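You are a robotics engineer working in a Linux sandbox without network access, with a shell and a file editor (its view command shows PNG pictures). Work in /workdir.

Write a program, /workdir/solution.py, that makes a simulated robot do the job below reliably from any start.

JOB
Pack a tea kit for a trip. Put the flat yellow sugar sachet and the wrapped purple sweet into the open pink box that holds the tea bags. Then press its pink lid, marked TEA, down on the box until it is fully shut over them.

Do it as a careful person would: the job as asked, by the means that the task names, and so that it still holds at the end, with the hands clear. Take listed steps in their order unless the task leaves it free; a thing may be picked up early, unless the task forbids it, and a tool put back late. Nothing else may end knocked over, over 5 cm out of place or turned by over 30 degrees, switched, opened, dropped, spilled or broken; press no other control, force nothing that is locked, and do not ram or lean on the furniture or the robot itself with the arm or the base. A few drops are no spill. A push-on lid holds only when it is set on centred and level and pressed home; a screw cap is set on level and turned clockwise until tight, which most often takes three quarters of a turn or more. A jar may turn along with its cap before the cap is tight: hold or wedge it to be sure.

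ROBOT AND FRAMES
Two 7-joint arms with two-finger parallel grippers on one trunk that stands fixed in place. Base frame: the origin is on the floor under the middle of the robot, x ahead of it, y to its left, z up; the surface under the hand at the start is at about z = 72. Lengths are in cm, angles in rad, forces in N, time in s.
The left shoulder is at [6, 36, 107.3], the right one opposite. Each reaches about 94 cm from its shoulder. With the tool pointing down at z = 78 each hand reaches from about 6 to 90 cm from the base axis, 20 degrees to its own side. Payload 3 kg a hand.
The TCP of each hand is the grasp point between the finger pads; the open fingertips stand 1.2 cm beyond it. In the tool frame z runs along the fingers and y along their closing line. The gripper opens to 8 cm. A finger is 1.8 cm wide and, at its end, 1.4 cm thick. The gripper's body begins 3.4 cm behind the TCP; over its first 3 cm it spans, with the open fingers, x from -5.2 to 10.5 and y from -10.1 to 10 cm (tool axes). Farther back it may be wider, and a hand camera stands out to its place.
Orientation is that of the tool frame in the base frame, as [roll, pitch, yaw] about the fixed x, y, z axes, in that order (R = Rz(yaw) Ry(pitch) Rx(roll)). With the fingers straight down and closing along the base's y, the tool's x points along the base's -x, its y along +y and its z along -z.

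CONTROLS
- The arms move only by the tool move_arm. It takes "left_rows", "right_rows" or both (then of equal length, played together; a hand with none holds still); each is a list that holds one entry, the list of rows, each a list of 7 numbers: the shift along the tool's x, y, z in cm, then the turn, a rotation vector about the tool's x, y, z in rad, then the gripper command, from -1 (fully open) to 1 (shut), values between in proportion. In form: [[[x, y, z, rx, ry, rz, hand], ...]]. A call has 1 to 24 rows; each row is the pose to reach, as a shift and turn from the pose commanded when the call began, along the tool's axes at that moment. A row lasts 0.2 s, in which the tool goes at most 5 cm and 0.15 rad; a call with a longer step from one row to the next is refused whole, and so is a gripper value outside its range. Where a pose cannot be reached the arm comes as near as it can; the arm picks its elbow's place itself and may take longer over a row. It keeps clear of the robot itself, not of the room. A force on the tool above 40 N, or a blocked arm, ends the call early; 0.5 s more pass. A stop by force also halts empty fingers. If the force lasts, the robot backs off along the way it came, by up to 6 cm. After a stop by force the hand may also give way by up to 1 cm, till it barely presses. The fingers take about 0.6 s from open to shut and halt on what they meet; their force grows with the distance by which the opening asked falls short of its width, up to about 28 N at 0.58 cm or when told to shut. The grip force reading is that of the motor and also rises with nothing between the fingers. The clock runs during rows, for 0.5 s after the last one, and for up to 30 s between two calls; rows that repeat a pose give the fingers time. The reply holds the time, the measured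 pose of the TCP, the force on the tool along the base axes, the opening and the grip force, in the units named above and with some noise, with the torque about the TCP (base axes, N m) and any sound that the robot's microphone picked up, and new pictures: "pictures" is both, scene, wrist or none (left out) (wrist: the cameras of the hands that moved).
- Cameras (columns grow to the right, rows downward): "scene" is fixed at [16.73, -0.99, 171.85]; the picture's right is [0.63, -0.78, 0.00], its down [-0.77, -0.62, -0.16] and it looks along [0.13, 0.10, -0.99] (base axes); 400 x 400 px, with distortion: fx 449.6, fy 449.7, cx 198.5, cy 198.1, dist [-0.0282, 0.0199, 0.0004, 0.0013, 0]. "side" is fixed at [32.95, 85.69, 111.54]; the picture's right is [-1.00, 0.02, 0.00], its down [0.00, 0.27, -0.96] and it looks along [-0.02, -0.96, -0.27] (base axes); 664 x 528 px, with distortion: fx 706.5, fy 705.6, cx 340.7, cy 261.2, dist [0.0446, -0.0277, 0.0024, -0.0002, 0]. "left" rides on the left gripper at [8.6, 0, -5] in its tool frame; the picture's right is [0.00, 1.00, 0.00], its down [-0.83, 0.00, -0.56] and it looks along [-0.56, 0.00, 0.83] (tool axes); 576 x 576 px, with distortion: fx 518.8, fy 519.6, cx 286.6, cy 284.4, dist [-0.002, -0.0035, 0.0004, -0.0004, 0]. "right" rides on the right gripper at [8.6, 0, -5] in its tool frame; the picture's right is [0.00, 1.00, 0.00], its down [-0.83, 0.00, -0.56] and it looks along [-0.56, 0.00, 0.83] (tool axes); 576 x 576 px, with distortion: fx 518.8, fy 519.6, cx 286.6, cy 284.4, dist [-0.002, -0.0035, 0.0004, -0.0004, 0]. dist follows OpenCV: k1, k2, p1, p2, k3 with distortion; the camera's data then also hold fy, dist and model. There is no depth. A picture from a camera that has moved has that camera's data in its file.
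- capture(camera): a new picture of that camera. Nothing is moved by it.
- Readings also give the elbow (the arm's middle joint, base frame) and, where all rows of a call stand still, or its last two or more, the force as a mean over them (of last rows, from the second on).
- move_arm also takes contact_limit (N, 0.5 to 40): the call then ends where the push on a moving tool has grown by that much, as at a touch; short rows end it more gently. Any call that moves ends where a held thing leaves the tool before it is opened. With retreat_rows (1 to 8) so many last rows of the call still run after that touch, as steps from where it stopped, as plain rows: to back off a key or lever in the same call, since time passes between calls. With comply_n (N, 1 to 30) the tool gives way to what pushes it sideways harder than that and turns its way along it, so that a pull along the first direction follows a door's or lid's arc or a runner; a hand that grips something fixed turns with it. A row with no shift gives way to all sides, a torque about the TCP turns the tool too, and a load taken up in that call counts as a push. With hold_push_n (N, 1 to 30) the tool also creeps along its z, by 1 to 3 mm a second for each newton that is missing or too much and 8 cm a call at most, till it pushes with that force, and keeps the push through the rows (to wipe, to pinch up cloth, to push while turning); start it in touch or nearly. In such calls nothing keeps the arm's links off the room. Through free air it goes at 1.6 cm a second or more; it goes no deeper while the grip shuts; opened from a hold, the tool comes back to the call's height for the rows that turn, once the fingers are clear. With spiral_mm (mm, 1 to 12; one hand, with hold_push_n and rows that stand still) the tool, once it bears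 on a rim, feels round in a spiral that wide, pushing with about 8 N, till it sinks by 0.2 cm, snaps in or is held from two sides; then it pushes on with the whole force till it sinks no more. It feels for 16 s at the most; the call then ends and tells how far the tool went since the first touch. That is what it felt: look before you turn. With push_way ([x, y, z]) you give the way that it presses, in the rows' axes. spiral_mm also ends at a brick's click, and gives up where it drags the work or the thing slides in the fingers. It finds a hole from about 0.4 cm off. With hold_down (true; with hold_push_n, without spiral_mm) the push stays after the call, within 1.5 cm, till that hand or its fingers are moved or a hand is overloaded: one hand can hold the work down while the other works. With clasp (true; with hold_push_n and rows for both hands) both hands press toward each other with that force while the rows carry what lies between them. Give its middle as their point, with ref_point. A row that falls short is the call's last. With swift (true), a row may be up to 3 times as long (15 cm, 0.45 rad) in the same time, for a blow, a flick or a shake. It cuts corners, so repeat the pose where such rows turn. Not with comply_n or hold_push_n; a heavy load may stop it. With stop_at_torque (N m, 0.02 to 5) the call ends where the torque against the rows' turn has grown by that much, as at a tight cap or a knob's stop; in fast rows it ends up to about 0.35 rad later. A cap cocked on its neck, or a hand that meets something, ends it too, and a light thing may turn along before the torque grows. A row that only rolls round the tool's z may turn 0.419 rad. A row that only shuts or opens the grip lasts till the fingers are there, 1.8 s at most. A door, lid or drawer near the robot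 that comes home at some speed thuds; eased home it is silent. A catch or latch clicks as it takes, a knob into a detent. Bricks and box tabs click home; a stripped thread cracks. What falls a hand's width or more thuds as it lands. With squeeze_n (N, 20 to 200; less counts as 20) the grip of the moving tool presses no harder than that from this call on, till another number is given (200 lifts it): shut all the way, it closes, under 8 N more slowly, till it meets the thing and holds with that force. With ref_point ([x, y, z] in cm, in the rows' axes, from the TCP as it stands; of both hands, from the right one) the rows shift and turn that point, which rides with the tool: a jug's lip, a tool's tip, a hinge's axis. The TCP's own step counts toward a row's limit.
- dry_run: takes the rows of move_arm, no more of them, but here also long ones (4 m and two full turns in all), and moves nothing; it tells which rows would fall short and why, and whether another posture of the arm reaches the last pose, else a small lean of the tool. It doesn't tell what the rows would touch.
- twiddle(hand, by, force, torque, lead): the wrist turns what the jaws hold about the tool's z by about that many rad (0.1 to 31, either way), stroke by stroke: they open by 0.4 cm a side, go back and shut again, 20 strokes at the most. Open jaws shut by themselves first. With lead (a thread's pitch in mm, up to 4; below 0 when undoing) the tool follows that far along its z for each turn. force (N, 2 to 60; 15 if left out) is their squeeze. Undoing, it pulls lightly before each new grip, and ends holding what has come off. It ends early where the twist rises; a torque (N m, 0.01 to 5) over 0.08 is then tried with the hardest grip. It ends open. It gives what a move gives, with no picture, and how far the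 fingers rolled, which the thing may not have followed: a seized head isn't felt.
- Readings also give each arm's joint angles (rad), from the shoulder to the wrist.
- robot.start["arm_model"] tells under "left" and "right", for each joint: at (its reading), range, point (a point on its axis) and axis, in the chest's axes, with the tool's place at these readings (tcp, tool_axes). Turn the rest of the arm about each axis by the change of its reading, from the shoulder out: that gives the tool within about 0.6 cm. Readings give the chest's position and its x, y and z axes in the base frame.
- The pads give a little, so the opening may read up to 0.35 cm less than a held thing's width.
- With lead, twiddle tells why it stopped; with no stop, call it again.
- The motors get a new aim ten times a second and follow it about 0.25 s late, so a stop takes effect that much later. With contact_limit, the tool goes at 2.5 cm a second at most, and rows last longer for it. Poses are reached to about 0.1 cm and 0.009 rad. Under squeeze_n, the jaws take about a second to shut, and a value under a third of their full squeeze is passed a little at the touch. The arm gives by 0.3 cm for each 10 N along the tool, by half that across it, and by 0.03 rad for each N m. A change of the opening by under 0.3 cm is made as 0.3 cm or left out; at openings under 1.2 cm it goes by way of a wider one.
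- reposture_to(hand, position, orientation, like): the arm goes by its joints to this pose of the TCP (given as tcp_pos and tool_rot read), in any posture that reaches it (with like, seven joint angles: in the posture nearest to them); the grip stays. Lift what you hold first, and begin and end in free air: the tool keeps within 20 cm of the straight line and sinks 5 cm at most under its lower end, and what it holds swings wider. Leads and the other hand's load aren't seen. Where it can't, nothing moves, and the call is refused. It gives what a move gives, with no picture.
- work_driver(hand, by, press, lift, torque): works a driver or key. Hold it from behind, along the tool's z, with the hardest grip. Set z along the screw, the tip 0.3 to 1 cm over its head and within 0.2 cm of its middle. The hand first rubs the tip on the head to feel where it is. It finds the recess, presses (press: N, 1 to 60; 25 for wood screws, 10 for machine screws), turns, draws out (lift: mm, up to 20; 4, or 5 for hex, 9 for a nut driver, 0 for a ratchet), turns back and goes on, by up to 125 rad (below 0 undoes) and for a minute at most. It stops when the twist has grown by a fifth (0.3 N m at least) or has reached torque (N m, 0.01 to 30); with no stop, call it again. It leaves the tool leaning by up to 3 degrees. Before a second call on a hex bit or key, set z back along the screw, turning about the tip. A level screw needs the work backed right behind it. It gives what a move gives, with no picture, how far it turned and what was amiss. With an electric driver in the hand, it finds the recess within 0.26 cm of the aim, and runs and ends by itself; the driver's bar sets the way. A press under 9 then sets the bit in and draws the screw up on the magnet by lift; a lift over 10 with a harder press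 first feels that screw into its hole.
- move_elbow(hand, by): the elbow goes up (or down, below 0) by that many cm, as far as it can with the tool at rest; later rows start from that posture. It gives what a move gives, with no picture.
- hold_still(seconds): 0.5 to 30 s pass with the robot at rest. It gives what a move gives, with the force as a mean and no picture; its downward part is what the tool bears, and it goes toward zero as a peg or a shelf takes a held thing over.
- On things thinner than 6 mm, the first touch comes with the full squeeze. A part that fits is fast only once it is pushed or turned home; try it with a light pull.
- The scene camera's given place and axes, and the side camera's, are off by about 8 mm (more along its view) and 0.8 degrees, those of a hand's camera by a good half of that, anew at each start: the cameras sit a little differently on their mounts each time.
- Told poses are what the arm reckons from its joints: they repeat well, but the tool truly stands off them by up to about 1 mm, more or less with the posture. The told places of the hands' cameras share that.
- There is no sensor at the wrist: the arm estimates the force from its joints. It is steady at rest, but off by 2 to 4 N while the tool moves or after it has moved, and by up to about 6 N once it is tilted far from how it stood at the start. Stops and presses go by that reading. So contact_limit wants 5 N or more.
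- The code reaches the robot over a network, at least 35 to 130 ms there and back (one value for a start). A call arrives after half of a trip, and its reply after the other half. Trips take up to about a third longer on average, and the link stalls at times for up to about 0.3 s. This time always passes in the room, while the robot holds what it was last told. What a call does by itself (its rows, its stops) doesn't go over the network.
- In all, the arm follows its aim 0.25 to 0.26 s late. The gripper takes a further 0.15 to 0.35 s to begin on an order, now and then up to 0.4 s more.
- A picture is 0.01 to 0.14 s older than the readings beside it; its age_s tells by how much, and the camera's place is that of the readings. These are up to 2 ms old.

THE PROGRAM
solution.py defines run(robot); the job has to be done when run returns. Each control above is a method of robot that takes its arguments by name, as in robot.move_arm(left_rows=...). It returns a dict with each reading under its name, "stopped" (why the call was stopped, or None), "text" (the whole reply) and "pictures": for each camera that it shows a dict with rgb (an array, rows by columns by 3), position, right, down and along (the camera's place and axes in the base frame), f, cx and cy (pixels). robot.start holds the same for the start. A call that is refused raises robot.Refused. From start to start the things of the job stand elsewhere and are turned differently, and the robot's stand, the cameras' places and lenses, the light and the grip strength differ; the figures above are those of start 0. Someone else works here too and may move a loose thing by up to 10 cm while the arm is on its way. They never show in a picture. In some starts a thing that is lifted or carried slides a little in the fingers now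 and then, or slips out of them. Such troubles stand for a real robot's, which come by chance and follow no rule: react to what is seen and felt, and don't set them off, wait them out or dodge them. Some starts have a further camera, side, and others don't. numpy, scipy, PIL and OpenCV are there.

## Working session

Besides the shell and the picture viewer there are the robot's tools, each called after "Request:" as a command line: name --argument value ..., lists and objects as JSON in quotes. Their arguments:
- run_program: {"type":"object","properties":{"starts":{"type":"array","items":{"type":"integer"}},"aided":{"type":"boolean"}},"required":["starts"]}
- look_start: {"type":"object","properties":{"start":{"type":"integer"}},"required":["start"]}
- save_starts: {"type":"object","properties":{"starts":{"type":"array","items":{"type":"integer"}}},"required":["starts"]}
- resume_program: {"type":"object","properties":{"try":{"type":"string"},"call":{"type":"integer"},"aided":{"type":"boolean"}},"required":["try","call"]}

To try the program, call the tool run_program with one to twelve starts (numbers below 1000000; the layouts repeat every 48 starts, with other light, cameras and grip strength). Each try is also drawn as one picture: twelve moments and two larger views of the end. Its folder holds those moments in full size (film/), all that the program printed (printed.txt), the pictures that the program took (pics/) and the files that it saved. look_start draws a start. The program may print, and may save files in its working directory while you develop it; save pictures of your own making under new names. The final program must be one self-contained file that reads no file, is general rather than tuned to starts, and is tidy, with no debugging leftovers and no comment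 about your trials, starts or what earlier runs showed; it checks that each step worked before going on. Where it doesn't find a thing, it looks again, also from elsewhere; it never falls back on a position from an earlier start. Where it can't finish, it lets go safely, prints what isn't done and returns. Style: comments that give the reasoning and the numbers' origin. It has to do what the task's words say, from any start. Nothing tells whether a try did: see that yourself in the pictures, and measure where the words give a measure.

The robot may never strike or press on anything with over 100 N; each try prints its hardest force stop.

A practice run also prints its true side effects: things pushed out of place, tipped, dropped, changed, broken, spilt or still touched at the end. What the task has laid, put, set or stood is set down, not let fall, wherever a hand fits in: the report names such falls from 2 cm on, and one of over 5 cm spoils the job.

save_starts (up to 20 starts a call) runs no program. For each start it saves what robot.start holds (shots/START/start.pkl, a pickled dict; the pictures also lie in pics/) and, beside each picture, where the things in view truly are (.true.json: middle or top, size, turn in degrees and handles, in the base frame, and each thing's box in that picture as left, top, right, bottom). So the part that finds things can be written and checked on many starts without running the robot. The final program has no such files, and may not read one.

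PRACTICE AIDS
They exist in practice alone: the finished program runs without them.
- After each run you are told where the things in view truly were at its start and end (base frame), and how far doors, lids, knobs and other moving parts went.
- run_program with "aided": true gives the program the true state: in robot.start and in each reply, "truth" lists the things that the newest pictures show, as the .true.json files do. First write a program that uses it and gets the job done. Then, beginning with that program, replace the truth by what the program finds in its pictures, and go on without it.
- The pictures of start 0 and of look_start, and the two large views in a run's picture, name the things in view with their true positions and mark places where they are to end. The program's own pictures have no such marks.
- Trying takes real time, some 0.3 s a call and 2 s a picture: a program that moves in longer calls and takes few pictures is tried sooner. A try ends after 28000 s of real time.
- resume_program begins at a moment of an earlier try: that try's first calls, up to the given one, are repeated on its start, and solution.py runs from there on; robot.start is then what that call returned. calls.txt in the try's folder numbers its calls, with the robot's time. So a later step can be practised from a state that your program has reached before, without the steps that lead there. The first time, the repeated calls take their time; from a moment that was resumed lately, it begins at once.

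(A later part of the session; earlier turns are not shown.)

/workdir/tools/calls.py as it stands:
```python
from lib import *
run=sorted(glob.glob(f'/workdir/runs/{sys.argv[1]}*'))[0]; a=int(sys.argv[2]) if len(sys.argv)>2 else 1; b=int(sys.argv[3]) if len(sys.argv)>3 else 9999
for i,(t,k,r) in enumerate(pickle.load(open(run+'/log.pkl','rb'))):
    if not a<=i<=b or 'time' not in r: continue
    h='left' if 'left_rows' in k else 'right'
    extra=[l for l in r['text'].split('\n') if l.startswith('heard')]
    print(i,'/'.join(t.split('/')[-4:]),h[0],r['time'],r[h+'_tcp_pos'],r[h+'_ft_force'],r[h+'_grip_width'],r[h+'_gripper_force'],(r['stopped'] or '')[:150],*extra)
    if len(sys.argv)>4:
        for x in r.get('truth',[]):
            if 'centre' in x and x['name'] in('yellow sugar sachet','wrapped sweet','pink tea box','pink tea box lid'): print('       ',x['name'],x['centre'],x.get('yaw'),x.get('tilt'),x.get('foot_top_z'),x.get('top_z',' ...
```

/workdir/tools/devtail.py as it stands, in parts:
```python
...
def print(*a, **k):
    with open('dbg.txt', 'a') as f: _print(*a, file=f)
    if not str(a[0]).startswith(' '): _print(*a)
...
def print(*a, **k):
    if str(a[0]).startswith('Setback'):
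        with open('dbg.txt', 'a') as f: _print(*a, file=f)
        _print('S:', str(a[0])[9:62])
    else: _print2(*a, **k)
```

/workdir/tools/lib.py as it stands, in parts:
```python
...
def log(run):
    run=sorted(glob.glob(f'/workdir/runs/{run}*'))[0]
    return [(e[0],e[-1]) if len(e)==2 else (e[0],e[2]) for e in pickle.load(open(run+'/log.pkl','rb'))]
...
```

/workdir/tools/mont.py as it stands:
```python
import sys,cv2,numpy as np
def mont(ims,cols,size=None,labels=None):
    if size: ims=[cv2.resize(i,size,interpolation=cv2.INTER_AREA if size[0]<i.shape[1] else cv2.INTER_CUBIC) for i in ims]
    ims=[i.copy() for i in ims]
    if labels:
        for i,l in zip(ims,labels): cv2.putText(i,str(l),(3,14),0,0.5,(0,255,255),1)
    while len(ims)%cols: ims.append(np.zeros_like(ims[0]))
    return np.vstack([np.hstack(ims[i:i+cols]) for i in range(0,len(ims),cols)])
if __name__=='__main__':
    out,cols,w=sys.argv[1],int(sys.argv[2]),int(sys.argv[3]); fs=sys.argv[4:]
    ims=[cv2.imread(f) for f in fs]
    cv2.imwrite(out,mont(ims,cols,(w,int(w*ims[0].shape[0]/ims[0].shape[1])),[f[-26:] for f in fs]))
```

```bash
cd /workdir; for f in runs/02[0-9]_*/dbg.txt runs/030*/dbg.txt; do echo -n "$f "; grep -A2 "  grip [01]\.[0-9]* [0-9]\.[0-9] " $f | grep -v "^--" | head -3 | tr '\n' ' ' | cut -c1-150; echo; done | awk '{print}' | tail -75
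```

```text
runs/023_start79/dbg.txt   grip 1.26 1.6 [ 34.98 -15.04  73.44]    held sachet 5.0 [-0.92  0.97] 1.003 0.98   carry 1.5 

runs/023_start99/dbg.txt   grip 1.32 1.4 [ 45.06 -14.98  73.39]    held sachet 5.04 [-0.93  0.94] 1.014 0.98   carry 2.7 

runs/024_start11/dbg.txt   grip 1.27 2.0 [44.92 -9.97 73.37]    held sachet 5.14 [-0.91  0.96] 1.012 0.99 shift box [0.9 3.2] 

runs/024_start2/dbg.txt   grip 1.33 1.2 [ 39.93 -10.09  73.45]    held sachet 5.18 [-0.96  0.9 ] 1.021 0.98 shift box [-3.4 -6. ] 

runs/024_start24/dbg.txt   grip 1.12 2.1 [ 39.87 -15.15  73.36]    held sachet 5.17 [-0.91  0.96] 1.013 0.98 shift box [-3.2 -4.4] 

runs/024_start3/dbg.txt   grip 1.15 1.5 [ 44.96 -15.03  73.4 ]    held sachet 5.08 [-0.96  0.91] 1.013 0.98 shift box [ 2.3 -4.9] 

runs/024_start5/dbg.txt   grip 1.26 1.6 [ 44.97 -15.13  73.41]    held sachet 5.1 [-0.95  0.94] 1.009 0.99 shift box [-3.1  1.7] 

runs/024_start66/dbg.txt   grip 1.3 1.8 [40.07 -4.91 73.39]    held sachet 5.05 [-0.97  0.94] 0.998 1.0 shift box [-0.1 -3.6] 

runs/025_start11/dbg.txt   grip 1.27 1.1 [44.98 -9.85 73.38]    held sachet 5.06 [-0.88  0.99] 1.016 0.98    held sachet 5.04 [-0.88  1.  ] 1.01 0.98 

runs/025_start2/dbg.txt   grip 1.33 1.4 [ 39.94 -10.09  73.41]    held sachet 5.17 [-0.96  0.92] 1.012 0.99    held sachet 5.19 [-0.95  0.91] 1.019 0.98 

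runs/025_start24/dbg.txt   grip 1.12 1.7 [ 39.92 -14.99  73.35]    held sachet 5.08 [-0.97  0.92] 1.009 0.98    held sachet 5.08 [-0.96  0.91] 1.011 0.98 

runs/025_start3/dbg.txt   grip 1.15 1.4 [ 44.92 -15.12  73.38]    held sachet 5.11 [-0.94  0.93] 1.013 0.97    held sachet 5.11 [-0.95  0.93] 1.013 0.97 

runs/025_start5/dbg.txt   grip 1.26 2.0 [ 44.94 -15.09  73.41]    held sachet 5.18 [-0.88  0.99] 1.021 0.99    held sachet 5.18 [-0.88  0.99] 1.019 0.99 

runs/025_start66/dbg.txt   grip 1.3 1.5 [40.04 -4.99 73.31]    held sachet 5.08 [-0.89  0.98] 1.015 1.0    held sachet 5.07 [-0.89  0.98] 1.014 1.0 

runs/026_start28/dbg.txt 
runs/027_start28/dbg.txt 
runs/028_start13/dbg.txt   grip 1.16 2.1 [ 55.01 -14.95  73.38]    held sachet 5.1 [-0.94  0.92] 1.026 0.97    held sachet 5.09 [-0.93  0.92] 1.024 0.97 

runs/028_start2/dbg.txt   grip 1.33 1.3 [ 39.93 -10.06  73.35]    held sachet 5.13 [-0.94  0.93] 1.012 0.98    held sachet 5.15 [-0.93  0.93] 1.018 0.98 

runs/028_start20/dbg.txt   grip 1.14 1.5 [35.01 -4.93 73.36]    held sachet 5.06 [-0.86  1.02] 1.013 0.98    held sachet 5.06 [-0.85  1.03] 1.014 0.98 

runs/028_start24/dbg.txt   grip 1.12 1.9 [ 39.87 -15.04  73.38]    held sachet 5.15 [-0.91  0.96] 1.013 0.98    held sachet 5.15 [-0.92  0.95] 1.015 0.97 

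runs/028_start31/dbg.txt   grip 1.33 1.5 [ 35.05 -15.03  73.41]    held sachet 5.02 [-0.94  0.95] 1.007 0.98    held sachet 5.04 [-0.93  0.94] 1.015 0.98 

runs/028_start66/dbg.txt   grip 1.3 1.2 [40.02 -4.95 73.41]    held sachet 5.11 [-0.93  0.93] 1.02 1.0    held sachet 5.14 [-0.95  0.88] 1.035 1.0 

runs/029_start13/dbg.txt   grip 1.16 1.4 [ 55.02 -15.01  73.41]    held sachet 5.05 [-0.89  0.98] 1.015 0.98    held sachet 5.05 [-0.89  0.98] 1.013 0.98 

runs/029_start20/dbg.txt   grip 1.14 1.6 [35.   -4.92 73.41]    held sachet 5.08 [-0.85  1.02] 1.015 0.99    held sachet 5.08 [-0.84  1.03] 1.016 0.98 

runs/029_start61/dbg.txt   grip 1.28 2.2 [ 54.92 -15.09  73.31]    held sachet 5.11 [-0.96  0.91] 1.018 0.99    held sachet 5.1 [-0.96  0.91] 1.015 0.99 

runs/029_start7/dbg.txt   grip 1.25 1.8 [ 44.9  -15.1   73.34]    held sachet 5.09 [-0.92  0.97] 1.007 0.99    held sachet 5.09 [-0.92  0.96] 1.008 0.99 

runs/030_start144/dbg.txt   grip 1.25 1.8 [ 39.98 -10.1   73.36]    held sachet 5.11 [-0.92  0.95] 1.016 0.99    held sachet 5.11 [-0.92  0.95] 1.015 0.98 

runs/030_start145/dbg.txt   grip 1.3 1.5 [35.06 -9.94 73.45]    held sachet 5.16 [-0.92  0.95] 1.017 1.0    held sachet 5.14 [-0.91  0.96] 1.012 0.99 

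runs/030_start146/dbg.txt   grip 1.24 1.2 [ 39.9  -10.08  73.39]    held sachet 5.05 [-0.92  0.96] 1.01 0.98    held sachet 5.05 [-0.92  0.96] 1.012 0.98 

runs/030_start148/dbg.txt   grip 1.24 1.7 [ 44.93 -15.08  73.38]    held sachet 5.17 [-0.94  0.94] 1.012 0.99    held sachet 5.16 [-0.94  0.94] 1.012 0.98 

runs/030_start150/dbg.txt   grip 1.4 0.3 [40.14 -9.95 73.45]    held sachet 5.04 [-0.85  1.04] 1.005 1.0    held sachet 5.05 [-0.85  1.04] 1.006 1.0 

runs/030_start152/dbg.txt   grip 1.25 0.1 [ 40.07 -19.93  73.39]    held sachet 4.95 [-0.84  1.07] 0.995 0.93    held sachet 5.42 [-0.77  0.9 ] 1.138 0.84 

runs/030_start153/dbg.txt   grip 1.3 1.6 [ 44.97 -10.06  73.38]    held sachet 5.08 [-0.93  0.95] 1.011 0.98    held sachet 5.07 [-0.93  0.96] 1.009 0.98 

runs/030_start154/dbg.txt   grip 1.32 1.5 [40.04 -9.86 73.38]    held sachet 5.09 [-0.89  0.99] 1.01 1.0    held sachet 5.1 [-0.88  1.  ] 1.011 1.0 

runs/030_start156/dbg.txt   grip 1.28 1.3 [ 40.   -15.14  73.31]    held sachet 5.11 [-0.94  0.93] 1.015 0.99    held sachet 5.11 [-0.94  0.93] 1.016 0.99 

runs/030_start158/dbg.txt   grip 1.33 1.2 [40.   -9.9  73.37]    held sachet 5.1 [-0.96  0.91] 1.012 1.0    held sachet 5.1 [-0.96  0.91] 1.014 1.0 

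runs/030_start159/dbg.txt   grip 1.25 1.4 [ 54.92 -15.07  73.39]    held sachet 5.13 [-0.99  0.87] 1.021 0.99    held sachet 5.12 [-1.    0.86] 1.02 0.99 

runs/030_start160/dbg.txt   grip 1.26 0.1 [ 54.96 -15.07  73.35]    held sachet 4.98 [-1.01  0.92] 0.988 0.89    held sachet 5.45 [-0.87  0.78] 1.153 0.88 
```

```bash
cd /workdir/tools; cat show.py; python calls.py 030_start160 30 38 t | cut -c1-220; python calls.py 030_start159 1 60 t | grep -A3 "pick/grip\|pick/look/look\|pick/feel" | cut -c1-220 | head -30; ls ../runs/030_start160/pics | head -30
```

```text
from lib import *
run=sys.argv[1]; a=int(sys.argv[2]) if len(sys.argv)>2 else 0; b=int(sys.argv[3]) if len(sys.argv)>3 else None
w=int(sys.argv[4]) if len(sys.argv)>4 else 300
ims=[];labs=[]
for i,(t,r) in enumerate(log(run)):
    if i<max(a,1) or (b and i>b): continue
    for c,p in (r.get('pictures') or {}).items():
        ims.append(cv2.resize(p['rgb'][...,::-1],(w,w),interpolation=cv2.INTER_AREA)); labs.append(f"{i} {t.split('/')[-3] if t.count('/')>1 else t} {c[0]} {r[c+'_tcp_pos'][2] if c in('left','right') else ''}")
cv2.imwrite('/workdir/tmp/a.png',mont(ims,max(1,1800//w),None,labs))
30 fetch/pick/move/follow l 59.6 [54.99, -15.03, 78.23] [1.9, -0.3, 0.0] 2.79 0.0 
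        yellow sugar sachet [55.0, -15.0, 72.3] None None None 72.7
        wrapped sweet [56.3, 10.3, 72.5] -152.0 0 [72.0, 73.1] 
        pink tea box [43.0, 12.5, 74.3] -24.0 0 [72.0, 76.6] 
        pink tea box lid [54.0, 24.0, 72.5] -90.0 0 [72.0, 73.1] 
31 look/look/move/follow l 60.4 [54.99, -15.03, 78.24] [1.9, -0.1, -0.1] 2.79 0.1 
        yellow sugar sachet [55.0, -15.0, 72.3] None None None 72.7
        wrapped sweet [56.3, 10.3, 72.5] -152.0 0 [72.0, 73.1] 
        pink tea box [43.0, 12.5, 74.3] -24.0 0 [72.0, 76.6] 
        pink tea box lid [54.0, 24.0, 72.5] -90.0 0 [72.0, 73.1] 
32 fetch/pick/move/follow l 62.8 [54.95, -15.08, 75.04] [0.4, 0.2, 0.1] 2.79 0.1 
        yellow sugar sachet [55.0, -15.0, 72.3] None None None 72.7
        wrapped sweet [56.3, 10.3, 72.5] -152.0 0 [72.0, 73.1] 
        pink tea box [43.0, 12.5, 74.3] -24.0 0 [72.0, 76.6] 
        pink tea box lid [54.0, 24.0, 72.5] -90.0 0 [72.0, 73.1] 
33 fetch/pick/feel/follow l 65.1 [54.96, -15.07, 73.35] [2.1, 0.9, 1.2] 2.79 0.0 
        yellow sugar sachet [55.0, -15.0, 72.3] None None None 72.7
        wrapped sweet [56.3, 10.3, 72.5] -152.0 0 [72.0, 73.1] 
        pink tea box [43.0, 12.5, 74.3] -24.0 0 [72.0, 76.6] 
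        pink tea box lid [54.0, 24.0, 72.5] -90.0 0 [72.0, 73.1] 
34 pick/grip/move/follow l 67.2 [54.96, -15.07, 73.35] [2.0, 0.8, 1.0] 1.26 0.1 
        yellow sugar sachet [55.0, -15.0, 72.5] None None None 73.3
        wrapped sweet [56.3, 10.3, 72.5] -152.0 0 [72.0, 73.1] 
        pink tea box [43.0, 12.5, 74.3] -24.0 0 [72.0, 76.6] 
        pink tea box lid [54.0, 24.0, 72.5] -90.0 0 [72.0, 73.1] 
35 look/look/move/follow l 68.0 [54.96, -15.07, 73.35] [2.0, 0.8, 1.0] 1.26 0.0 
        yellow sugar sachet [55.0, -15.0, 72.5] None None None 73.3
        wrapped sweet [56.3, 10.3, 72.5] -152.0 0 [72.0, 73.1] 
        pink tea box [43.0, 12.5, 74.3] -24.0 0 [72.0, 76.6] 
        pink tea box lid [54.0, 24.0, 72.5] -90.0 0 [72.0, 73.1] 
36 pick/rise_to/move/follow l 69.0 [54.93, -15.09, 74.36] [2.9, -0.1, -1.4] 1.26 0.1 
        yellow sugar sachet [55.0, -15.0, 72.5] None None None 73.3
        wrapped sweet [56.3, 10.3, 72.5] -152.0 0 [72.0, 73.1] 
        pink tea box [43.0, 12.5, 74.3] -24.0 0 [72.0, 76.6] 
        pink tea box lid [54.0, 24.0, 72.5] -90.0 0 [72.0, 73.1] 
37 look/look/move/follow l 69.7 [54.92, -15.09, 74.34] [2.6, -0.2, -1.4] 1.26 0.1 
        yellow sugar sachet [55.0, -15.0, 72.5] None None None 73.3
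        wrapped sweet [56.3, 10.3, 72.5] -152.0 0 [72.0, 73.1] 
        pink tea box [43.0, 12.5, 74.3] -24.0 0 [72.0, 76.6] 
        pink tea box lid [54.0, 24.0, 72.5] -90.0 0 [72.0, 73.1] 
38 carry_to/travel/move/follow l 70.9 [54.91, -14.99, 81.3] [1.7, 1.9, -1.1] 1.26 0.0 
        yellow sugar sachet [55.0, -15.0, 72.5] None None None 73.3
        wrapped sweet [56.3, 10.3, 72.5] -152.0 0 [72.0, 73.1] 
        pink tea box [43.0, 12.5, 74.3] -24.0 0 [72.0, 76.6] 
        pink tea box lid [54.0, 24.0, 72.5] -90.0 0 [72.0, 73.1] 
35 fetch/pick/feel/follow l 65.9 [54.91, -15.07, 73.39] [1.0, -1.4, -1.1] 2.84 0.0 
        yellow sugar sachet [55.0, -15.0, 72.3] None None None 72.7
        wrapped sweet [47.1, -23.1, 72.5] -52.0 0 [72.0, 73.1] 
        pink tea box [43.1, 24.6, 74.3] -42.0 0 [72.0, 76.6] 
--
36 pick/grip/move/follow l 67.5 [54.92, -15.07, 73.39] [1.2, -1.3, -1.3] 1.25 1.4 
        yellow sugar sachet [55.0, -15.0, 72.4] None None None 72.9
        wrapped sweet [47.1, -23.1, 72.5] -52.0 0 [72.0, 73.1] 
        pink tea box [43.1, 24.6, 74.3] -42.0 0 [72.0, 76.6] 
000_left.json
000_left.png
000_right.json
000_right.png
000_scene.json
000_scene.png
000_side.json
000_side.png
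003_scene.json
003_scene.png
005_left.json
005_left.png
008_left.json
008_left.png
010_left.json
010_left.png
013_left.json
013_left.png
015_left.json
015_left.png
018_left.json
018_left.png
020_left.json
020_left.png
024_left.json
024_left.png
027_left.json
027_left.png
030_left.json
030_left.png
```

```bash
cd /workdir/tools; python - <<'E'
from lib import *
ims=[];labs=[]
for run,idx in (('030_start160',(31,35,37)),('030_start159',(33,37,39))):
    L=log(run)
    for i in idx:
        t,r=L[i]
        for c,p in (r.get('pictures') or {}).items():
            ims.append(p['rgb'][...,::-1].copy()); labs.append(f'{run} {i}')
cv2.imwrite('/workdir/tmp/a.png',mont(ims,3,None,labs))
L=log('030_start160')
for x in L[35][1]['truth']:
    if 'sachet' in x['name']: print(x)
for x in L[31][1]['truth']:
    if 'sachet' in x['name']: print(x)
E
```

```text
{'name': 'yellow sugar sachet', 'centre': [55.0, -15.0, 72.5], 'corners': [[59.0, -13.4, 72.4], [58.0, -11.9, 72.4], [51.0, -16.8, 72.5], [52.0, -18.2, 72.5]], 'top_z': 73.3}
{'name': 'yellow sugar sachet', 'centre': [55.0, -15.0, 72.3], 'corners': [[59.1, -13.2, 72.3], [58.1, -11.8, 72.3], [51.0, -16.8, 72.3], [51.9, -18.2, 72.3]], 'top_z': 72.7}
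```

View /workdir/tmp/a.png

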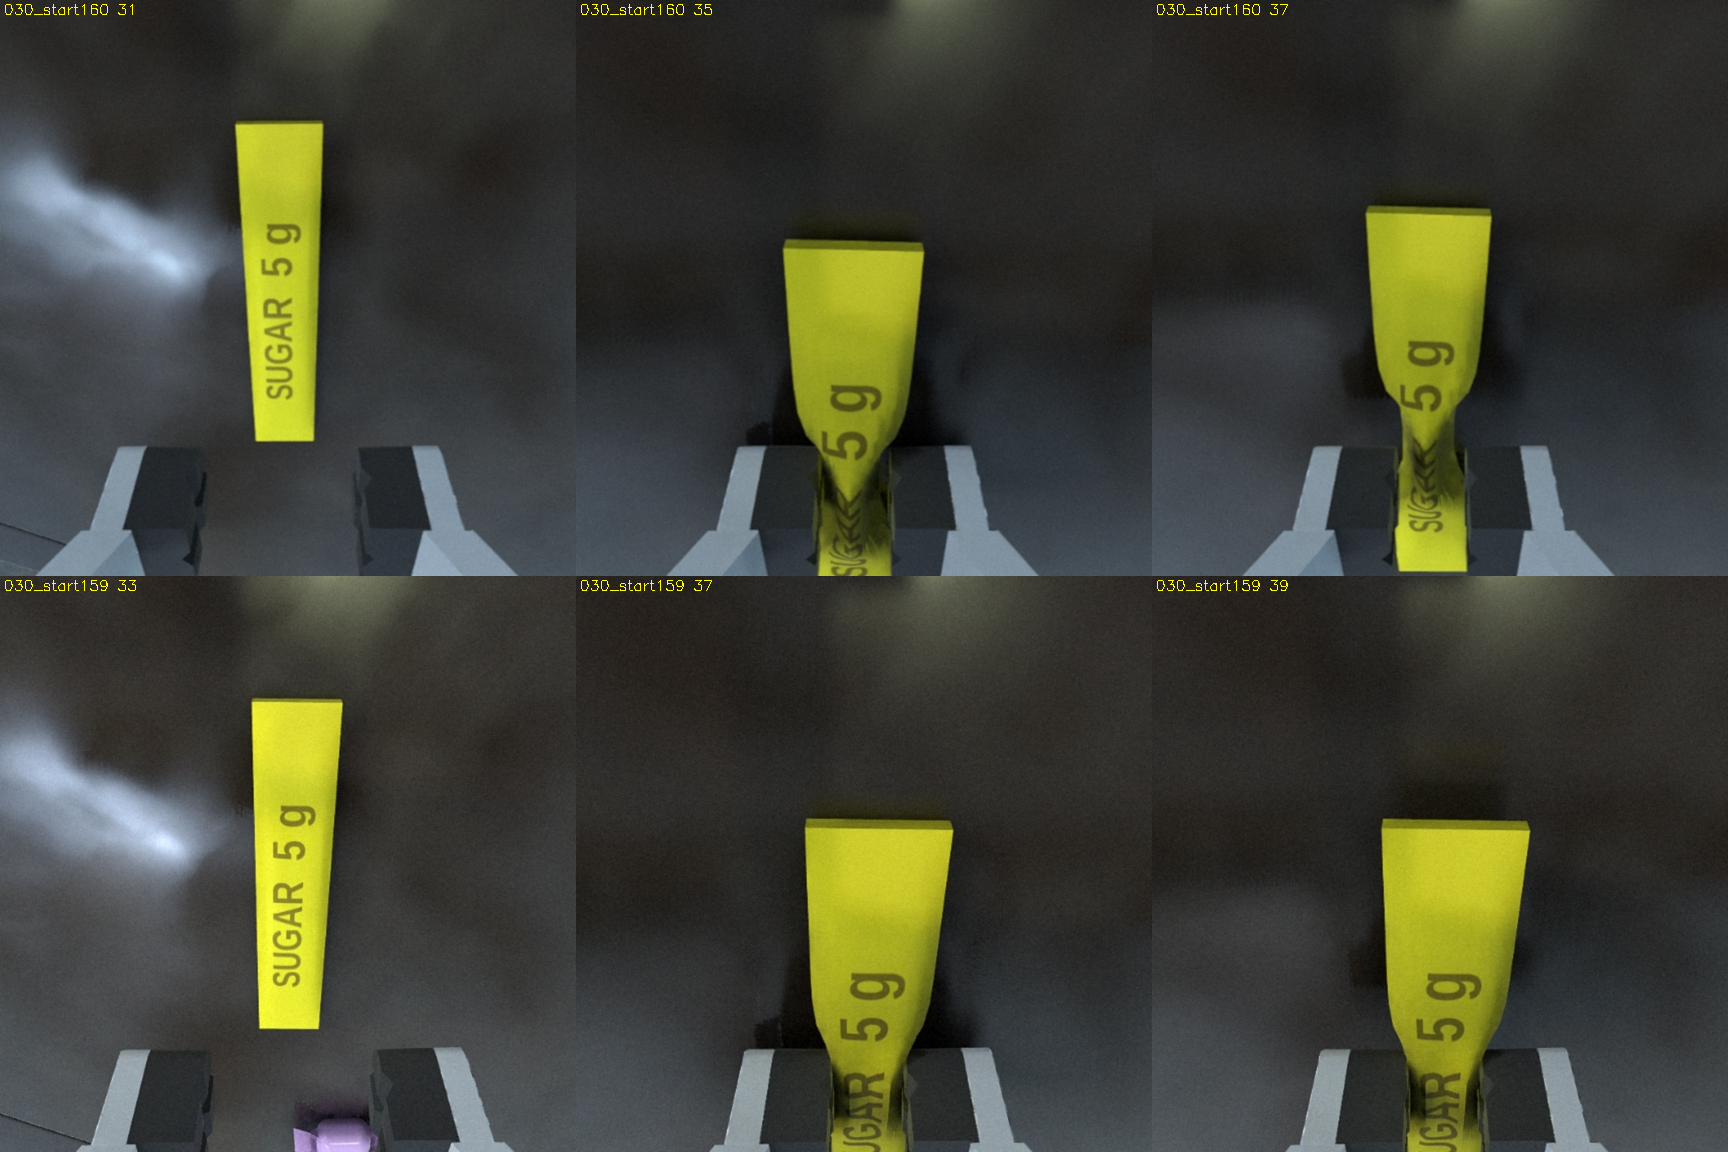

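```bash
cd /workdir/tools; cat > pinch.py <<'E'
from lib import *
rows=[]
for pre in sys.argv[1:]:
  for run in sorted(glob.glob(f'/workdir/runs/{pre}*')):
    try: L=pickle.load(open(run+'/log.pkl','rb'))
    except Exception: continue
    for i,(t,k,r) in enumerate(L):
        if 'pick/grip' in t and 'time' in r:
            h='left' if 'left_rows' in k else 'right'
            g=k[h+'_rows'][0][-1][6]; asked=(1-g)*4
            if asked<0.5: break
            def sach(r):
                s=[x for x in r.get('truth',[]) if 'sachet' in x['name'] and 'top_z' in x]
                return s[0] if s else None
            s=sach(r); nxt=[L[j][2] for j in range(i+1,min(i+4,len(L)))]
            print(run.split('/')[-1].ljust(14),h[0],'from',L[i-1][2][h+'_grip_width'],'asked %.2f'%asked,'w',r[h+'_grip_width'],'F',r[h+'_gripper_force'],[n.get(h+'_gripper_force') for n in nxt],'z',r[h+'_tcp_pos'][2],'dt %.1f'%(r['time']-L[i-1][2]['time']),'top',s and s['top_z'],'c',[sach(n) and sach(n)['centre'][2] for n in nxt])
            break
E
python pinch.py 020 021 022 023 028 029 030 | sort -k14,14 | awk '{print}' | cut -c1-150 | sort -t'w' -k2
```

```text
023_start25    r from 2.82 asked 1.30 w 1.08 F 1.6 [1.7, 1.2, 1.6] z 73.37 dt 1.6 top 73.0 c [73.4, 73.4, 80.4]
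023_start17    l from 2.82 asked 1.30 w 1.1 F 1.2 [0.0, 0.1, 0.1] z 73.44 dt 1.6 top 73.0 c [72.4, 72.4, 72.4]
022_start68    r from 2.81 asked 1.30 w 1.1 F 1.5 [1.1, 0.9, 1.5] z 73.37 dt 1.4 top 72.9 c [73.4, 73.3, 80.4]
022_start17    l from 2.82 asked 1.30 w 1.1 F 1.6 [0.1, 0.0, 0.1] z 73.34 dt 1.6 top 73.0 c [72.4, 72.4, 72.4]
021_start17    l from 2.82 asked 1.30 w 1.1 F 1.7 [0.1, 0.0, 0.1] z 73.35 dt 1.5 top 73.0 c [72.4, 72.4, 72.4]
021_start25    r from 2.82 asked 1.30 w 1.1 F 2.1 [0.1, 0.1, 0.0] z 73.4 dt 1.5 top 72.9 c [72.4, 72.4, 72.4]
022_start72    l from 2.81 asked 1.30 w 1.12 F 1.1 [1.0, 1.6, 1.0] z 73.37 dt 1.8 top 73.0 c [73.3, 73.3, 80.3]
023_start24    l from 2.83 asked 1.30 w 1.12 F 1.2 [1.3, 1.3, 1.2] z 73.46 dt 1.6 top 73.0 c [73.3, 73.3, 80.4]
020_start9     l from 2.82 asked 1.30 w 1.12 F 1.3 [0.9, 1.2, 1.0] z 73.33 dt 1.6 top 73.0 c [73.4, 73.4, 80.3]
023_start57    l from 2.8 asked 1.30 w 1.12 F 1.6 [1.3, 1.1, 1.6] z 73.38 dt 1.6 top 73.0 c [73.3, 73.3, 80.4]
021_start24    l from 2.83 asked 1.30 w 1.12 F 1.7 [0.1, 0.0, 0.0] z 73.38 dt 1.5 top 72.9 c [72.4, 72.4, 72.4]
028_start24    l from 2.83 asked 1.30 w 1.12 F 1.9 [1.4, 1.6, 1.1] z 73.38 dt 1.5 top 73.0 c [72.4, 73.4, 73.4]
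028_start20    r from 2.84 asked 1.30 w 1.14 F 1.5 [1.3, 1.1, 1.1] z 73.36 dt 1.3 top 72.9 c [72.4, 73.3, 73.4]
023_start20    r from 2.84 asked 1.30 w 1.14 F 1.5 [2.0, 1.1, 1.5] z 73.36 dt 1.3 top 72.9 c [73.4, 73.4, 80.4]
029_start20    r from 2.84 asked 1.30 w 1.14 F 1.6 [1.3, 0.8, 1.3] z 73.41 dt 1.3 top 72.9 c [72.4, 73.3, 73.4]
020_start3     l from 2.79 asked 1.30 w 1.15 F 1.5 [0.5, 0.7, 1.4] z 73.37 dt 2.4 top 72.9 c [73.4, 73.4, 78.0]
020_start0     l from 2.85 asked 1.30 w 1.15 F 1.5 [1.3, 1.0, 1.4] z 73.42 dt 1.4 top 73.0 c [73.4, 73.4, 78.0]
022_start18    r from 2.81 asked 1.30 w 1.15 F 1.5 [1.5, 1.2, 1.1] z 73.37 dt 1.4 top 73.0 c [73.4, 73.4, 80.3]
021_start18    r from 2.81 asked 1.30 w 1.15 F 1.5 [1.8, 1.7, 0.4] z 73.39 dt 1.4 top 73.0 c [73.4, 73.4, 80.4]
023_start104   r from 2.83 asked 1.30 w 1.15 F 1.8 [1.5, 1.7, 1.2] z 73.36 dt 1.4 top 72.9 c [73.4, 73.4, 80.3]
020_start13    l from 2.81 asked 1.30 w 1.16 F 1.1 [0.9, 1.5, 0.7] z 73.31 dt 1.7 top 72.9 c [73.4, 73.4, 78.0]
029_start13    l from 2.81 asked 1.30 w 1.16 F 1.4 [1.5, 1.3, 1.3] z 73.41 dt 1.5 top 72.9 c [72.4, 73.3, 73.3]
020_start4     l from 2.77 asked 1.30 w 1.16 F 1.5 [1.3, 1.5, 1.5] z 73.44 dt 2.5 top 72.9 c [73.4, 73.4, 78.0]
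028_start13    l from 2.81 asked 1.30 w 1.16 F 2.1 [1.4, 1.3, 1.2] z 73.38 dt 1.6 top 73.0 c [72.4, 73.4, 73.3]
021_start21    l from 2.81 asked 1.30 w 1.18 F 1.9 [1.4, 1.1, 1.1] z 73.4 dt 1.2 top 72.9 c [73.4, 73.4, 80.4]
021_start14    r from 2.75 asked 1.30 w 1.19 F 1.1 [1.5, 0.8, 1.5] z 73.31 dt 1.3 top 72.9 c [73.4, 73.4, 77.9]
020_start5     l from 2.83 asked 1.30 w 1.2 F 1.4 [0.3, 1.0, 1.8] z 73.38 dt 1.6 top 72.9 c [73.4, 73.4, 78.0]
020_start12    l from 2.85 asked 1.30 w 1.22 F 1.8 [1.4, 1.3, 1.5] z 73.35 dt 1.6 top 72.9 c [73.3, 73.3, 78.0]
030_start146   l from 2.79 asked 1.30 w 1.24 F 1.2 [0.9, 1.2, 1.4] z 73.39 dt 1.8 top 72.9 c [72.4, 73.3, 73.4]
030_start148   l from 2.75 asked 1.30 w 1.24 F 1.7 [0.5, 1.0, 2.2] z 73.38 dt 1.6 top 72.9 c [72.4, 73.4, 73.4]
030_start152   r from 2.81 asked 1.30 w 1.25 F 0.1 [0.1, 0.1, 0.1] z 73.39 dt 2.1 top 73.3 c [72.5, 72.5, 72.5]
030_start159   l from 2.84 asked 1.30 w 1.25 F 1.4 [1.1, 1.3, 1.3] z 73.39 dt 1.6 top 72.9 c [72.4, 73.4, 73.4]
021_start26    l from 2.79 asked 1.30 w 1.25 F 1.4 [1.2, 1.7, 1.1] z 73.34 dt 1.8 top 72.9 c [73.4, 73.4, 80.4]
022_start63    l from 2.77 asked 1.30 w 1.25 F 1.7 [1.4, 1.2, 0.9] z 73.39 dt 1.6 top 72.9 c [73.3, 73.3, 80.4]
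029_start7     l from 2.75 asked 1.30 w 1.25 F 1.8 [1.3, 1.4, 1.4] z 73.34 dt 1.4 top 72.9 c [72.4, 73.4, 73.4]
030_start144   l from 2.81 asked 1.30 w 1.25 F 1.8 [1.3, 1.7, 1.5] z 73.36 dt 1.7 top 72.9 c [72.4, 73.4, 73.4]
030_start160   l from 2.79 asked 1.30 w 1.26 F 0.1 [0.0, 0.1, 0.1] z 73.35 dt 2.1 top 73.3 c [72.5, 72.5, 72.5]
023_start79    l from 2.81 asked 1.30 w 1.26 F 1.6 [1.5, 1.6, 1.7] z 73.44 dt 1.6 top 72.9 c [73.3, 73.3, 80.4]
020_start11    l from 2.83 asked 1.30 w 1.27 F 0.9 [1.7, 1.4, 1.1] z 73.4 dt 1.6 top 72.8 c [73.4, 73.4, 78.0]
021_start16    l from 2.83 asked 1.30 w 1.27 F 1.1 [1.6, 1.4, 0.4] z 73.44 dt 1.8 top 72.9 c [73.3, 73.3, 80.4]
030_start156   l from 2.83 asked 1.30 w 1.28 F 1.3 [1.7, 1.3, 1.6] z 73.31 dt 1.4 top 72.9 c [72.4, 73.4, 73.4]
022_start30    l from 2.81 asked 1.30 w 1.28 F 1.8 [1.3, 1.7, 0.9] z 73.43 dt 1.4 top 72.9 c [73.4, 73.4, 80.4]
029_start61    l from 2.83 asked 1.30 w 1.28 F 2.2 [1.3, 0.8, 1.5] z 73.31 dt 1.3 top 72.8 c [72.4, 73.4, 73.4]
021_start10    r from 2.76 asked 1.30 w 1.29 F 1.0 [1.6, 1.3, 1.0] z 73.36 dt 1.4 top 72.8 c [73.4, 73.3, 80.4]
020_start10    r from 2.76 asked 1.30 w 1.29 F 1.4 [0.6, 1.7, 1.1] z 73.41 dt 1.3 top 72.8 c [73.3, 73.3, 80.4]
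022_start29    l from 2.83 asked 1.30 w 1.29 F 1.8 [1.5, 1.5, 1.1] z 73.44 dt 1.5 top 72.8 c [73.3, 73.3, 80.4]
022_start27    l from 2.82 asked 1.30 w 1.29 F 2.0 [1.0, 1.7, 1.6] z 73.36 dt 1.7 top 72.8 c [73.4, 73.4, 80.3]
021_start23    l from 2.77 asked 1.30 w 1.29 F 2.0 [1.1, 0.9, 1.2] z 73.35 dt 1.6 top 72.8 c [73.4, 73.4, 77.9]
028_start66    r from 2.75 asked 1.30 w 1.3 F 1.2 [1.3, 1.2, 1.1] z 73.41 dt 1.4 top 72.8 c [72.4, 73.4, 73.3]
023_start66    r from 2.75 asked 1.30 w 1.3 F 1.2 [1.7, 1.2, 1.3] z 73.33 dt 1.4 top 72.8 c [73.4, 73.4, 80.4]
030_start145   r from 2.86 asked 1.30 w 1.3 F 1.5 [1.8, 0.7, 1.4] z 73.45 dt 1.4 top 72.8 c [72.4, 73.3, 73.3]
030_start153   l from 2.83 asked 1.30 w 1.3 F 1.6 [1.2, 1.4, 1.3] z 73.38 dt 1.4 top 72.8 c [72.4, 73.4, 73.4]
023_start1     r from 2.79 asked 1.30 w 1.32 F 1.1 [1.5, 1.3, 0.9] z 73.38 dt 1.5 top 72.8 c [73.4, 73.3, 80.3]
023_start99    l from 2.83 asked 1.30 w 1.32 F 1.4 [1.2, 1.3, 0.6] z 73.39 dt 1.6 top 72.8 c [73.3, 73.3, 80.4]
030_start154   r from 2.78 asked 1.30 w 1.32 F 1.5 [1.5, 0.8, 1.5] z 73.38 dt 1.4 top 72.8 c [72.3, 73.3, 73.3]
020_start7     l from 2.75 asked 1.30 w 1.32 F 1.7 [1.4, 0.9, 0.9] z 73.41 dt 1.6 top 72.8 c [73.3, 73.3, 78.0]
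022_start31    l from 2.76 asked 1.30 w 1.33 F 0.6 [0.9, 1.0, 0.9] z 73.39 dt 1.3 top 72.8 c [73.3, 73.3, 80.3]
020_start2     l from 2.79 asked 1.30 w 1.33 F 1.1 [1.6, 1.4, 0.9] z 73.39 dt 1.1 top 72.8 c [73.3, 73.3, 77.9]
030_start158   r from 2.77 asked 1.30 w 1.33 F 1.2 [1.1, 1.2, 1.3] z 73.37 dt 1.2 top 72.8 c [72.3, 73.3, 73.3]
022_start49    r from 2.77 asked 1.30 w 1.33 F 1.3 [1.4, 1.2, 1.5] z 73.33 dt 1.3 top 72.8 c [73.3, 73.3, 80.4]
028_start2     l from 2.79 asked 1.30 w 1.33 F 1.3 [1.6, 1.2, 1.2] z 73.35 dt 1.1 top 72.8 c [72.3, 73.4, 73.3]
028_start31    l from 2.76 asked 1.30 w 1.33 F 1.5 [1.1, 0.7, 0.9] z 73.41 dt 1.2 top 72.8 c [72.3, 73.3, 73.3]
021_start19    l from 2.79 asked 1.30 w 1.33 F 1.5 [1.4, 1.5, 1.4] z 73.37 dt 1.6 top 72.8 c [73.3, 73.3, 78.0]
022_start56    r from 2.77 asked 1.30 w 1.33 F 1.6 [1.1, 1.4, 1.1] z 73.45 dt 1.4 top 72.8 c [73.3, 73.3, 80.3]
021_start22    l from 2.76 asked 1.30 w 1.33 F 1.6 [1.8, 1.6, 2.2] z 73.44 dt 1.6 top 72.8 c [73.3, 73.3, 78.0]
020_start6     r from 2.76 asked 1.30 w 1.33 F 1.7 [1.0, 1.3, 1.7] z 73.42 dt 1.1 top 72.8 c [73.3, 73.3, 80.4]
023_start50    l from 2.77 asked 1.30 w 1.33 F 1.9 [1.3, 1.2, 1.4] z 73.39 dt 1.6 top 72.8 c [73.3, 73.3, 80.4]
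023_start28    r from 2.76 asked 1.30 w 1.34 F 1.0 [1.4, 1.6, 1.5] z 73.38 dt 1.3 top 72.8 c [73.3, 73.3, 80.4]
022_start28    r from 2.76 asked 1.30 w 1.34 F 1.5 [1.1, 1.6, 1.0] z 73.43 dt 1.3 top 72.8 c [73.3, 73.3, 80.3]
030_start150   r from 2.81 asked 1.30 w 1.4 F 0.3 [1.2, 0.7, 0.9] z 73.45 dt 2.4 top 72.9 c [72.4, 73.4, 73.3]
```

```bash
cd /workdir/tools; python - <<'E'
from lib import *
for run in ('030_start160','030_start152','030_start150','023_start17','020_start3'):
    print(run)
    L=pickle.load(open(glob.glob(f'/workdir/runs/{run}')[0]+'/log.pkl','rb'))
    for i,(t,k,r) in enumerate(L):
        if 'pick/grip' in t:
            h='left' if 'left_rows' in k else 'right'
            if (1-k[h+'_rows'][0][-1][6])*4<0.5: break
            out=[]
            for j in range(i-1,i+5):
                kk=L[j][1]
                if h+'_rows' in kk: out.append('%.2f>%.2f F%.1f %.1fs'%((1-kk[h+'_rows'][0][-1][6])*4,L[j][2][h+'_grip_width'],L[j][2][h+'_gripper_force'],L[j][2]['time']-L[j-1][2]['time']))
            s=[x for x in L[i+1][2].get('truth',[]) if 'sachet' in x['name'] and 'top_z' in x]
            print('  ',i,' | '.join(out),s and s[0]['top_z'])
            last=r['text']
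    print(last[:900])
E
```

```text
030_start160
   34 2.80>2.79 F0.0 2.3s | 1.30>1.26 F0.1 2.1s | 1.28>1.26 F0.0 0.8s | 1.28>1.26 F0.1 1.0s | 1.28>1.26 F0.1 0.7s | 1.28>1.26 F0.0 1.2s 73.3
   72 2.80>2.75 F0.1 2.4s | 1.21>1.26 F0.0 1.3s | 1.23>1.26 F0.0 0.7s | 1.23>1.26 F0.0 1.0s | 1.23>1.26 F0.1 0.8s | 1.23>1.26 F0.1 0.9s 73.3
   111 2.80>2.75 F0.0 2.1s | 1.21>1.26 F0.0 1.3s | 1.23>1.26 F0.2 0.8s | 1.23>1.26 F0.1 1.2s | 1.23>1.26 F0.0 0.7s | 1.23>1.26 F0.1 1.0s 73.3
   150 2.80>2.75 F0.1 2.3s | 1.21>1.26 F0.0 1.6s | 1.23>1.26 F0.1 0.7s | 1.23>1.26 F0.0 1.0s | 1.23>1.26 F0.1 0.7s | 1.23>1.26 F0.1 1.0s 73.3
   189 2.80>2.75 F0.0 2.4s | 1.21>1.18 F0.8 1.3s | 1.19>1.18 F0.9 0.7s | 1.19>1.18 F0.0 1.2s | 1.19>1.18 F0.6 0.8s | 1.19>1.18 F0.1 0.9s 73.3
   228 2.80>2.77 F0.2 2.3s | 1.13>1.26 F0.0 1.4s | 1.19>1.18 F0.6 1.4s | 1.19>1.18 F0.1 1.2s | 1.19>1.18 F0.0 0.7s | 1.19>1.18 F0.2 1.0s 73.3
   267 2.80>2.77 F0.0 2.3s | 1.13>1.32 F0.1 1.4s | 1.23>1.24 F0.0 1.4s | 1.23>1.24 F0.0 1.0s | 1.23>1.24 F0.1 0.7s | 1.23>1.24 F0.0 1.0s 73.3
   306 2.80>2.83 F0.1 2.3s | 1.13>1.09 F0.3 2.0s | 1.11>1.09 F0.1 0.8s | 1.11>1.09 F0.3 0.9s | 1.11>1.09 F0.1 0.8s | 1.11>1.07 F0.0 1.0s 73.3
   345 2.80>2.77 F0.0 2.3s | 1.04>0.76 F0.3 2.3s | 0.90>0.88 F0.4 1.9s | 0.90>0.88 F0.7 1.2s | 0.90>0.88 F0.5 0.7s | 0.90>0.88 F0.9 1.0s 73.3
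time: 655.1
left_tcp_pos: [53.6, -16.1, 73.37]
left_tool_rot: [3.14, 0.002, 0.625]
left_ft_force: [1.9, -2.3, 1.0]
left_mean force: [1.95, -2.25, 1.1]
left_wrist_torque: [0.03, 0.24, 0.12]
left_grip_width: 0.76
left_gripper_force: 0.3
left_joint angles: [0.489, 1.042, 0.422, 1.447, -0.532, 0.766, -1.405]
left_elbow: [31.91, 18.4, 116.7]
right_tcp_pos: [40.65, -59.73, 101.99]
right_tool_rot: [3.14, 0.002, 2.543]
right_ft_force: [0.9, 0.4, -0.6]
right_mean force: [0.89, 0.47, -0.56]
right_wrist_torque: [0.15, -0.01, 0.03]
right_grip_width: 8.0
right_gripper_force: 0.1
right_joint angles: [-0.567, -0.321, -0.033, 2.557, -0.012, 0.904, 0.009]
right_elbow: [4.01, -35.12, 139.9]
left joints allow a turn about the tool's z of: [2.443, -4.014]
chest position: [0.01, 0.01, 107.29]
chest axes: [[1.0, 0.0, 0.0], [0.0, 1.0, 0.0], [0.0, 0.0, 1.0]]
030_start152
   34 2.80>2.81 F0.0 2.4s | 1.30>1.25 F0.1 2.1s | 1.27>1.25 F0.1 0.7s | 1.27>1.25 F0.1 1.2s | 1.27>1.25 F0.1 0.7s | 1.27>1.25 F0.1 1.2s 73.3
   72 2.80>2.74 F0.0 2.4s | 1.20>1.14 F0.1 1.7s | 1.17>1.14 F0.1 0.8s | 1.17>1.14 F0.0 1.1s | 1.17>1.14 F0.1 0.8s | 1.17>1.14 F0.0 1.0s 73.3
   111 2.80>2.74 F0.1 2.2s | 1.09>1.10 F0.3 3.2s | 1.09>1.10 F0.6 0.8s | 1.09>1.10 F0.4 1.0s | 1.09>1.10 F0.1 0.7s | 1.09>1.10 F0.1 1.0s 73.3
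   150 2.80>2.77 F0.0 2.4s | 1.05>1.03 F0.3 2.0s | 1.04>1.03 F0.0 0.8s | 1.04>1.03 F0.1 0.9s | 1.04>1.03 F0.0 0.8s | 1.04>1.03 F0.1 1.0s 73.3
   189 2.80>2.85 F0.0 2.4s | 1.00>1.06 F0.0 1.6s | 1.03>1.06 F0.5 0.7s | 1.03>1.06 F0.1 1.0s | 1.03>1.06 F0.7 0.7s | 1.03>1.03 F0.1 1.0s 73.3
   228 2.80>2.85 F0.0 2.3s | 1.00>1.06 F0.7 1.6s | 1.03>1.06 F0.2 0.7s | 1.03>1.06 F0.2 1.0s | 1.03>1.06 F0.3 0.8s | 1.03>1.03 F0.1 0.9s 73.3
   267 2.80>2.85 F0.1 2.3s | 1.00>0.99 F0.3 1.4s | 1.00>0.99 F0.3 0.7s | 1.00>0.99 F0.6 1.2s | 1.00>0.99 F0.5 0.7s | 1.00>0.99 F0.1 1.0s 73.3
time: 507.8
left_tcp_pos: [40.75, 59.67, 101.98]
left_tool_rot: [-3.141, -0.005, -2.541]
left_ft_force: [-0.6, 0.0, -0.2]
left_mean force: [-0.43, -0.01, -0.1]
left_wrist_torque: [-0.01, -0.02, 0.0]
left_grip_width: 8.02
left_gripper_force: 0.0
left_joint angles: [-0.578, -0.316, -0.021, 2.552, -0.009, 0.911, 0.009]
left_elbow: [4.19, 35.11, 139.91]
right_tcp_pos: [42.56, -17.99, 73.4]
right_tool_rot: [-3.14, -0.002, -2.428]
right_ft_force: [0.1, -0.2, 0.6]
right_mean force: [0.14, -0.13, 0.49]
right_wrist_torque: [0.04, -0.02, 0.26]
right_grip_width: 0.99
right_gripper_force: 0.3
right_joint angles: [0.487, 0.461, -0.012, 2.62, 0.068, 0.063, -0.305]
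right_elbow: [25.0, -26.1, 131.91]
right joints allow a turn about the tool's z of: [3.142, -4.363]
chest position: [-0.01, -0.0, 107.32]
chest axes: [[1.0, 0.0, 0.0], [0.0, 1.0, 0.0], [0.0, 0.0, 1.0]]
030_start150
   35 2.80>2.81 F0.1 2.4s | 1.30>1.40 F0.3 2.4s | 1.35>1.22 F1.2 0.8s | 1.35>1.22 F0.7 1.3s | 1.35>1.22 F0.9 0.8s | 1.35>1.22 F1.2 1.4s 72.9
time: 66.2
left_tcp_pos: [40.69, 59.71, 102.02]
left_tool_rot: [3.14, 0.0, -2.539]
left_ft_force: [3.3, -1.4, 1.7]
left_mean force: [3.33, -1.4, 1.67]
left_wrist_torque: [0.15, 0.52, -0.04]
left_grip_width: 7.99
left_gripper_force: 0.0
left_joint angles: [-0.585, -0.319, -0.016, 2.555, -0.007, 0.906, 0.009]
left_elbow: [4.2, 34.91, 139.9]
right_tcp_pos: [40.14, -9.95, 73.45]
right_tool_rot: [3.14, 0.003, -2.533]
right_ft_force: [0.2, -0.4, 0.2]
right_mean force: [0.25, -0.42, 0.29]
right_wrist_torque: [-0.19, -0.11, 0.14]
right_grip_width: 1.4
right_gripper_force: 0.3
right_joint angles: [0.703, 0.483, -0.026, 2.555, 0.126, 0.101, -0.054]
right_elbow: [22.89, -21.89, 131.48]
right joints allow a turn about the tool's z of: [2.793, -4.538]
chest position: [-0.0, 0.0, 107.3]
chest axes: [[1.0, 0.0, 0.0], [0.0, 1.0, 0.0], [0.0, 0.0, 1.0]]
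023_start17
   37 2.80>2.82 F0.0 2.2s | 1.30>1.10 F1.2 1.6s | 1.20>1.10 F0.0 1.5s | 1.20>1.10 F0.1 0.7s | 1.20>1.10 F0.1 1.0s | 1.20>1.10 F0.1 2.0s 72.9
   74 2.80>2.80 F0.1 2.4s | 1.05>1.00 F0.6 2.4s | 1.02>1.00 F0.4 1.0s | 1.02>1.00 F0.7 0.7s | 1.02>1.00 F0.0 1.0s | 1.02>1.00 F0.2 2.2s 74.2
time: 139.1
left_tcp_pos: [39.82, -10.1, 73.4]
left_tool_rot: [-3.14, 0.002, 0.609]
left_ft_force: [1.1, 1.1, 0.2]
left_mean force: [1.06, 1.13, 0.15]
left_wrist_torque: [0.03, 0.12, 0.28]
left_grip_width: 1.0
left_gripper_force: 0.6
left_joint angles: [0.445, 0.766, 0.445, 2.033, -0.675, 0.494, -1.14]
left_elbow: [29.09, 21.1, 124.89]
right_tcp_pos: [40.67, -59.7, 101.94]
right_tool_rot: [3.138, -0.002, 2.543]
right_ft_force: [0.1, -0.3, 0.4]
right_mean force: [-0.02, -0.23, 0.5]
right_wrist_torque: [-0.02, 0.13, -0.09]
right_grip_width: 8.0
right_gripper_force: 0.0
right_joint angles: [-0.175, -0.349, -0.421, 2.552, -0.171, 0.918, 0.131]
right_elbow: [1.78, -38.69, 139.59]
left joints allow a turn about the tool's z of: [2.793, -4.363]
chest position: [-0.0, -0.01, 107.31]
chest axes: [[1.0, 0.0, 0.0], [0.0, 1.0, 0.0], [0.0, 0.0, 1.0]]
020_start3
   35 2.80>2.79 F0.0 2.4s | 1.30>1.15 F1.5 2.4s | 1.30>1.24 F0.5 1.2s | 1.30>1.24 F0.7 0.8s | 1.30>1.24 F1.4 1.0s | 1.30>1.24 F0.7 3.2s 74.0
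time: 71.8
left_tcp_pos: [45.05, -15.17, 73.37]
left_tool_rot: [-3.138, -0.002, 0.611]
left_ft_force: [-0.5, -0.8, 0.2]
left_mean force: [-0.6, -0.86, 0.29]
left_wrist_torque: [0.22, -0.15, 0.24]
left_grip_width: 1.15
left_gripper_force: 1.5
left_joint angles: [0.6, 0.866, 0.326, 1.761, -0.454, 0.593, -1.33]
left_elbow: [28.5, 17.4, 121.8]
right_tcp_pos: [40.75, -59.69, 102.07]
right_tool_rot: [3.14, 0.004, 2.543]
right_ft_force: [2.1, 0.5, -0.5]
right_mean force: [2.16, 0.49, -0.47]
right_wrist_torque: [0.04, 0.24, 0.01]
right_grip_width: 8.0
right_gripper_force: 0.3
right_joint angles: [-0.079, -0.368, -0.511, 2.55, -0.22, 0.923, 0.171]
right_elbow: [1.12, -39.69, 139.42]
left joints allow a turn about the tool's z of: [2.618, -4.189]
chest position: [0.02, 0.02, 107.31]
chest axes: [[1.0, 0.0, 0.0], [0.0, 1.0, 0.0], [0.0, 0.0, 1.0]]
```

```bash
cd /workdir; cp solution.py tmp/solution_dev.py; cat > solution.py <<'E'
import numpy as np
def run(robot):
    out=open('grip.txt','w')
    def mv(w,dx=0.0,n=1,**k):
        return robot.move_arm(left_rows=[[[dx*(i+1)/n,0,0,0,0,0,1-w/4] for i in range(n)]],**k)
    r=robot.dry_run(left_rows=[[[0,0,0,0,0,0,-1]]]); print(list(r.keys())[:6], r.get('time'),file=out)
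    r=robot.hold_still(seconds=0.5); print(list(r.keys())[:6], r.get('time'),file=out)
    def poll(n):
        s=[]
        for _ in range(n):
            r=robot.hold_still(seconds=0.5); s.append('%.2f'%r['left_grip_width'])
        return ' '.join(s)
    sgn=1
    for label,k in (('plain',{}),('sq',{'squeeze_n':20})):
        for mode in ('only','moving'):
            for i in range(14):
                r=mv(2.8,**k); r=mv(2.8,**k); t=r['time']; w0=r['left_grip_width']
                sgn=-sgn
                r=mv(1.3,0.3*sgn if mode=='moving' else 0.0,**k)
                print(label,mode,w0,'dt %.1f'%(r['time']-t),r['left_grip_width'],'|',poll(3),file=out)
    out.close()
E
```

```text
(no output)
```

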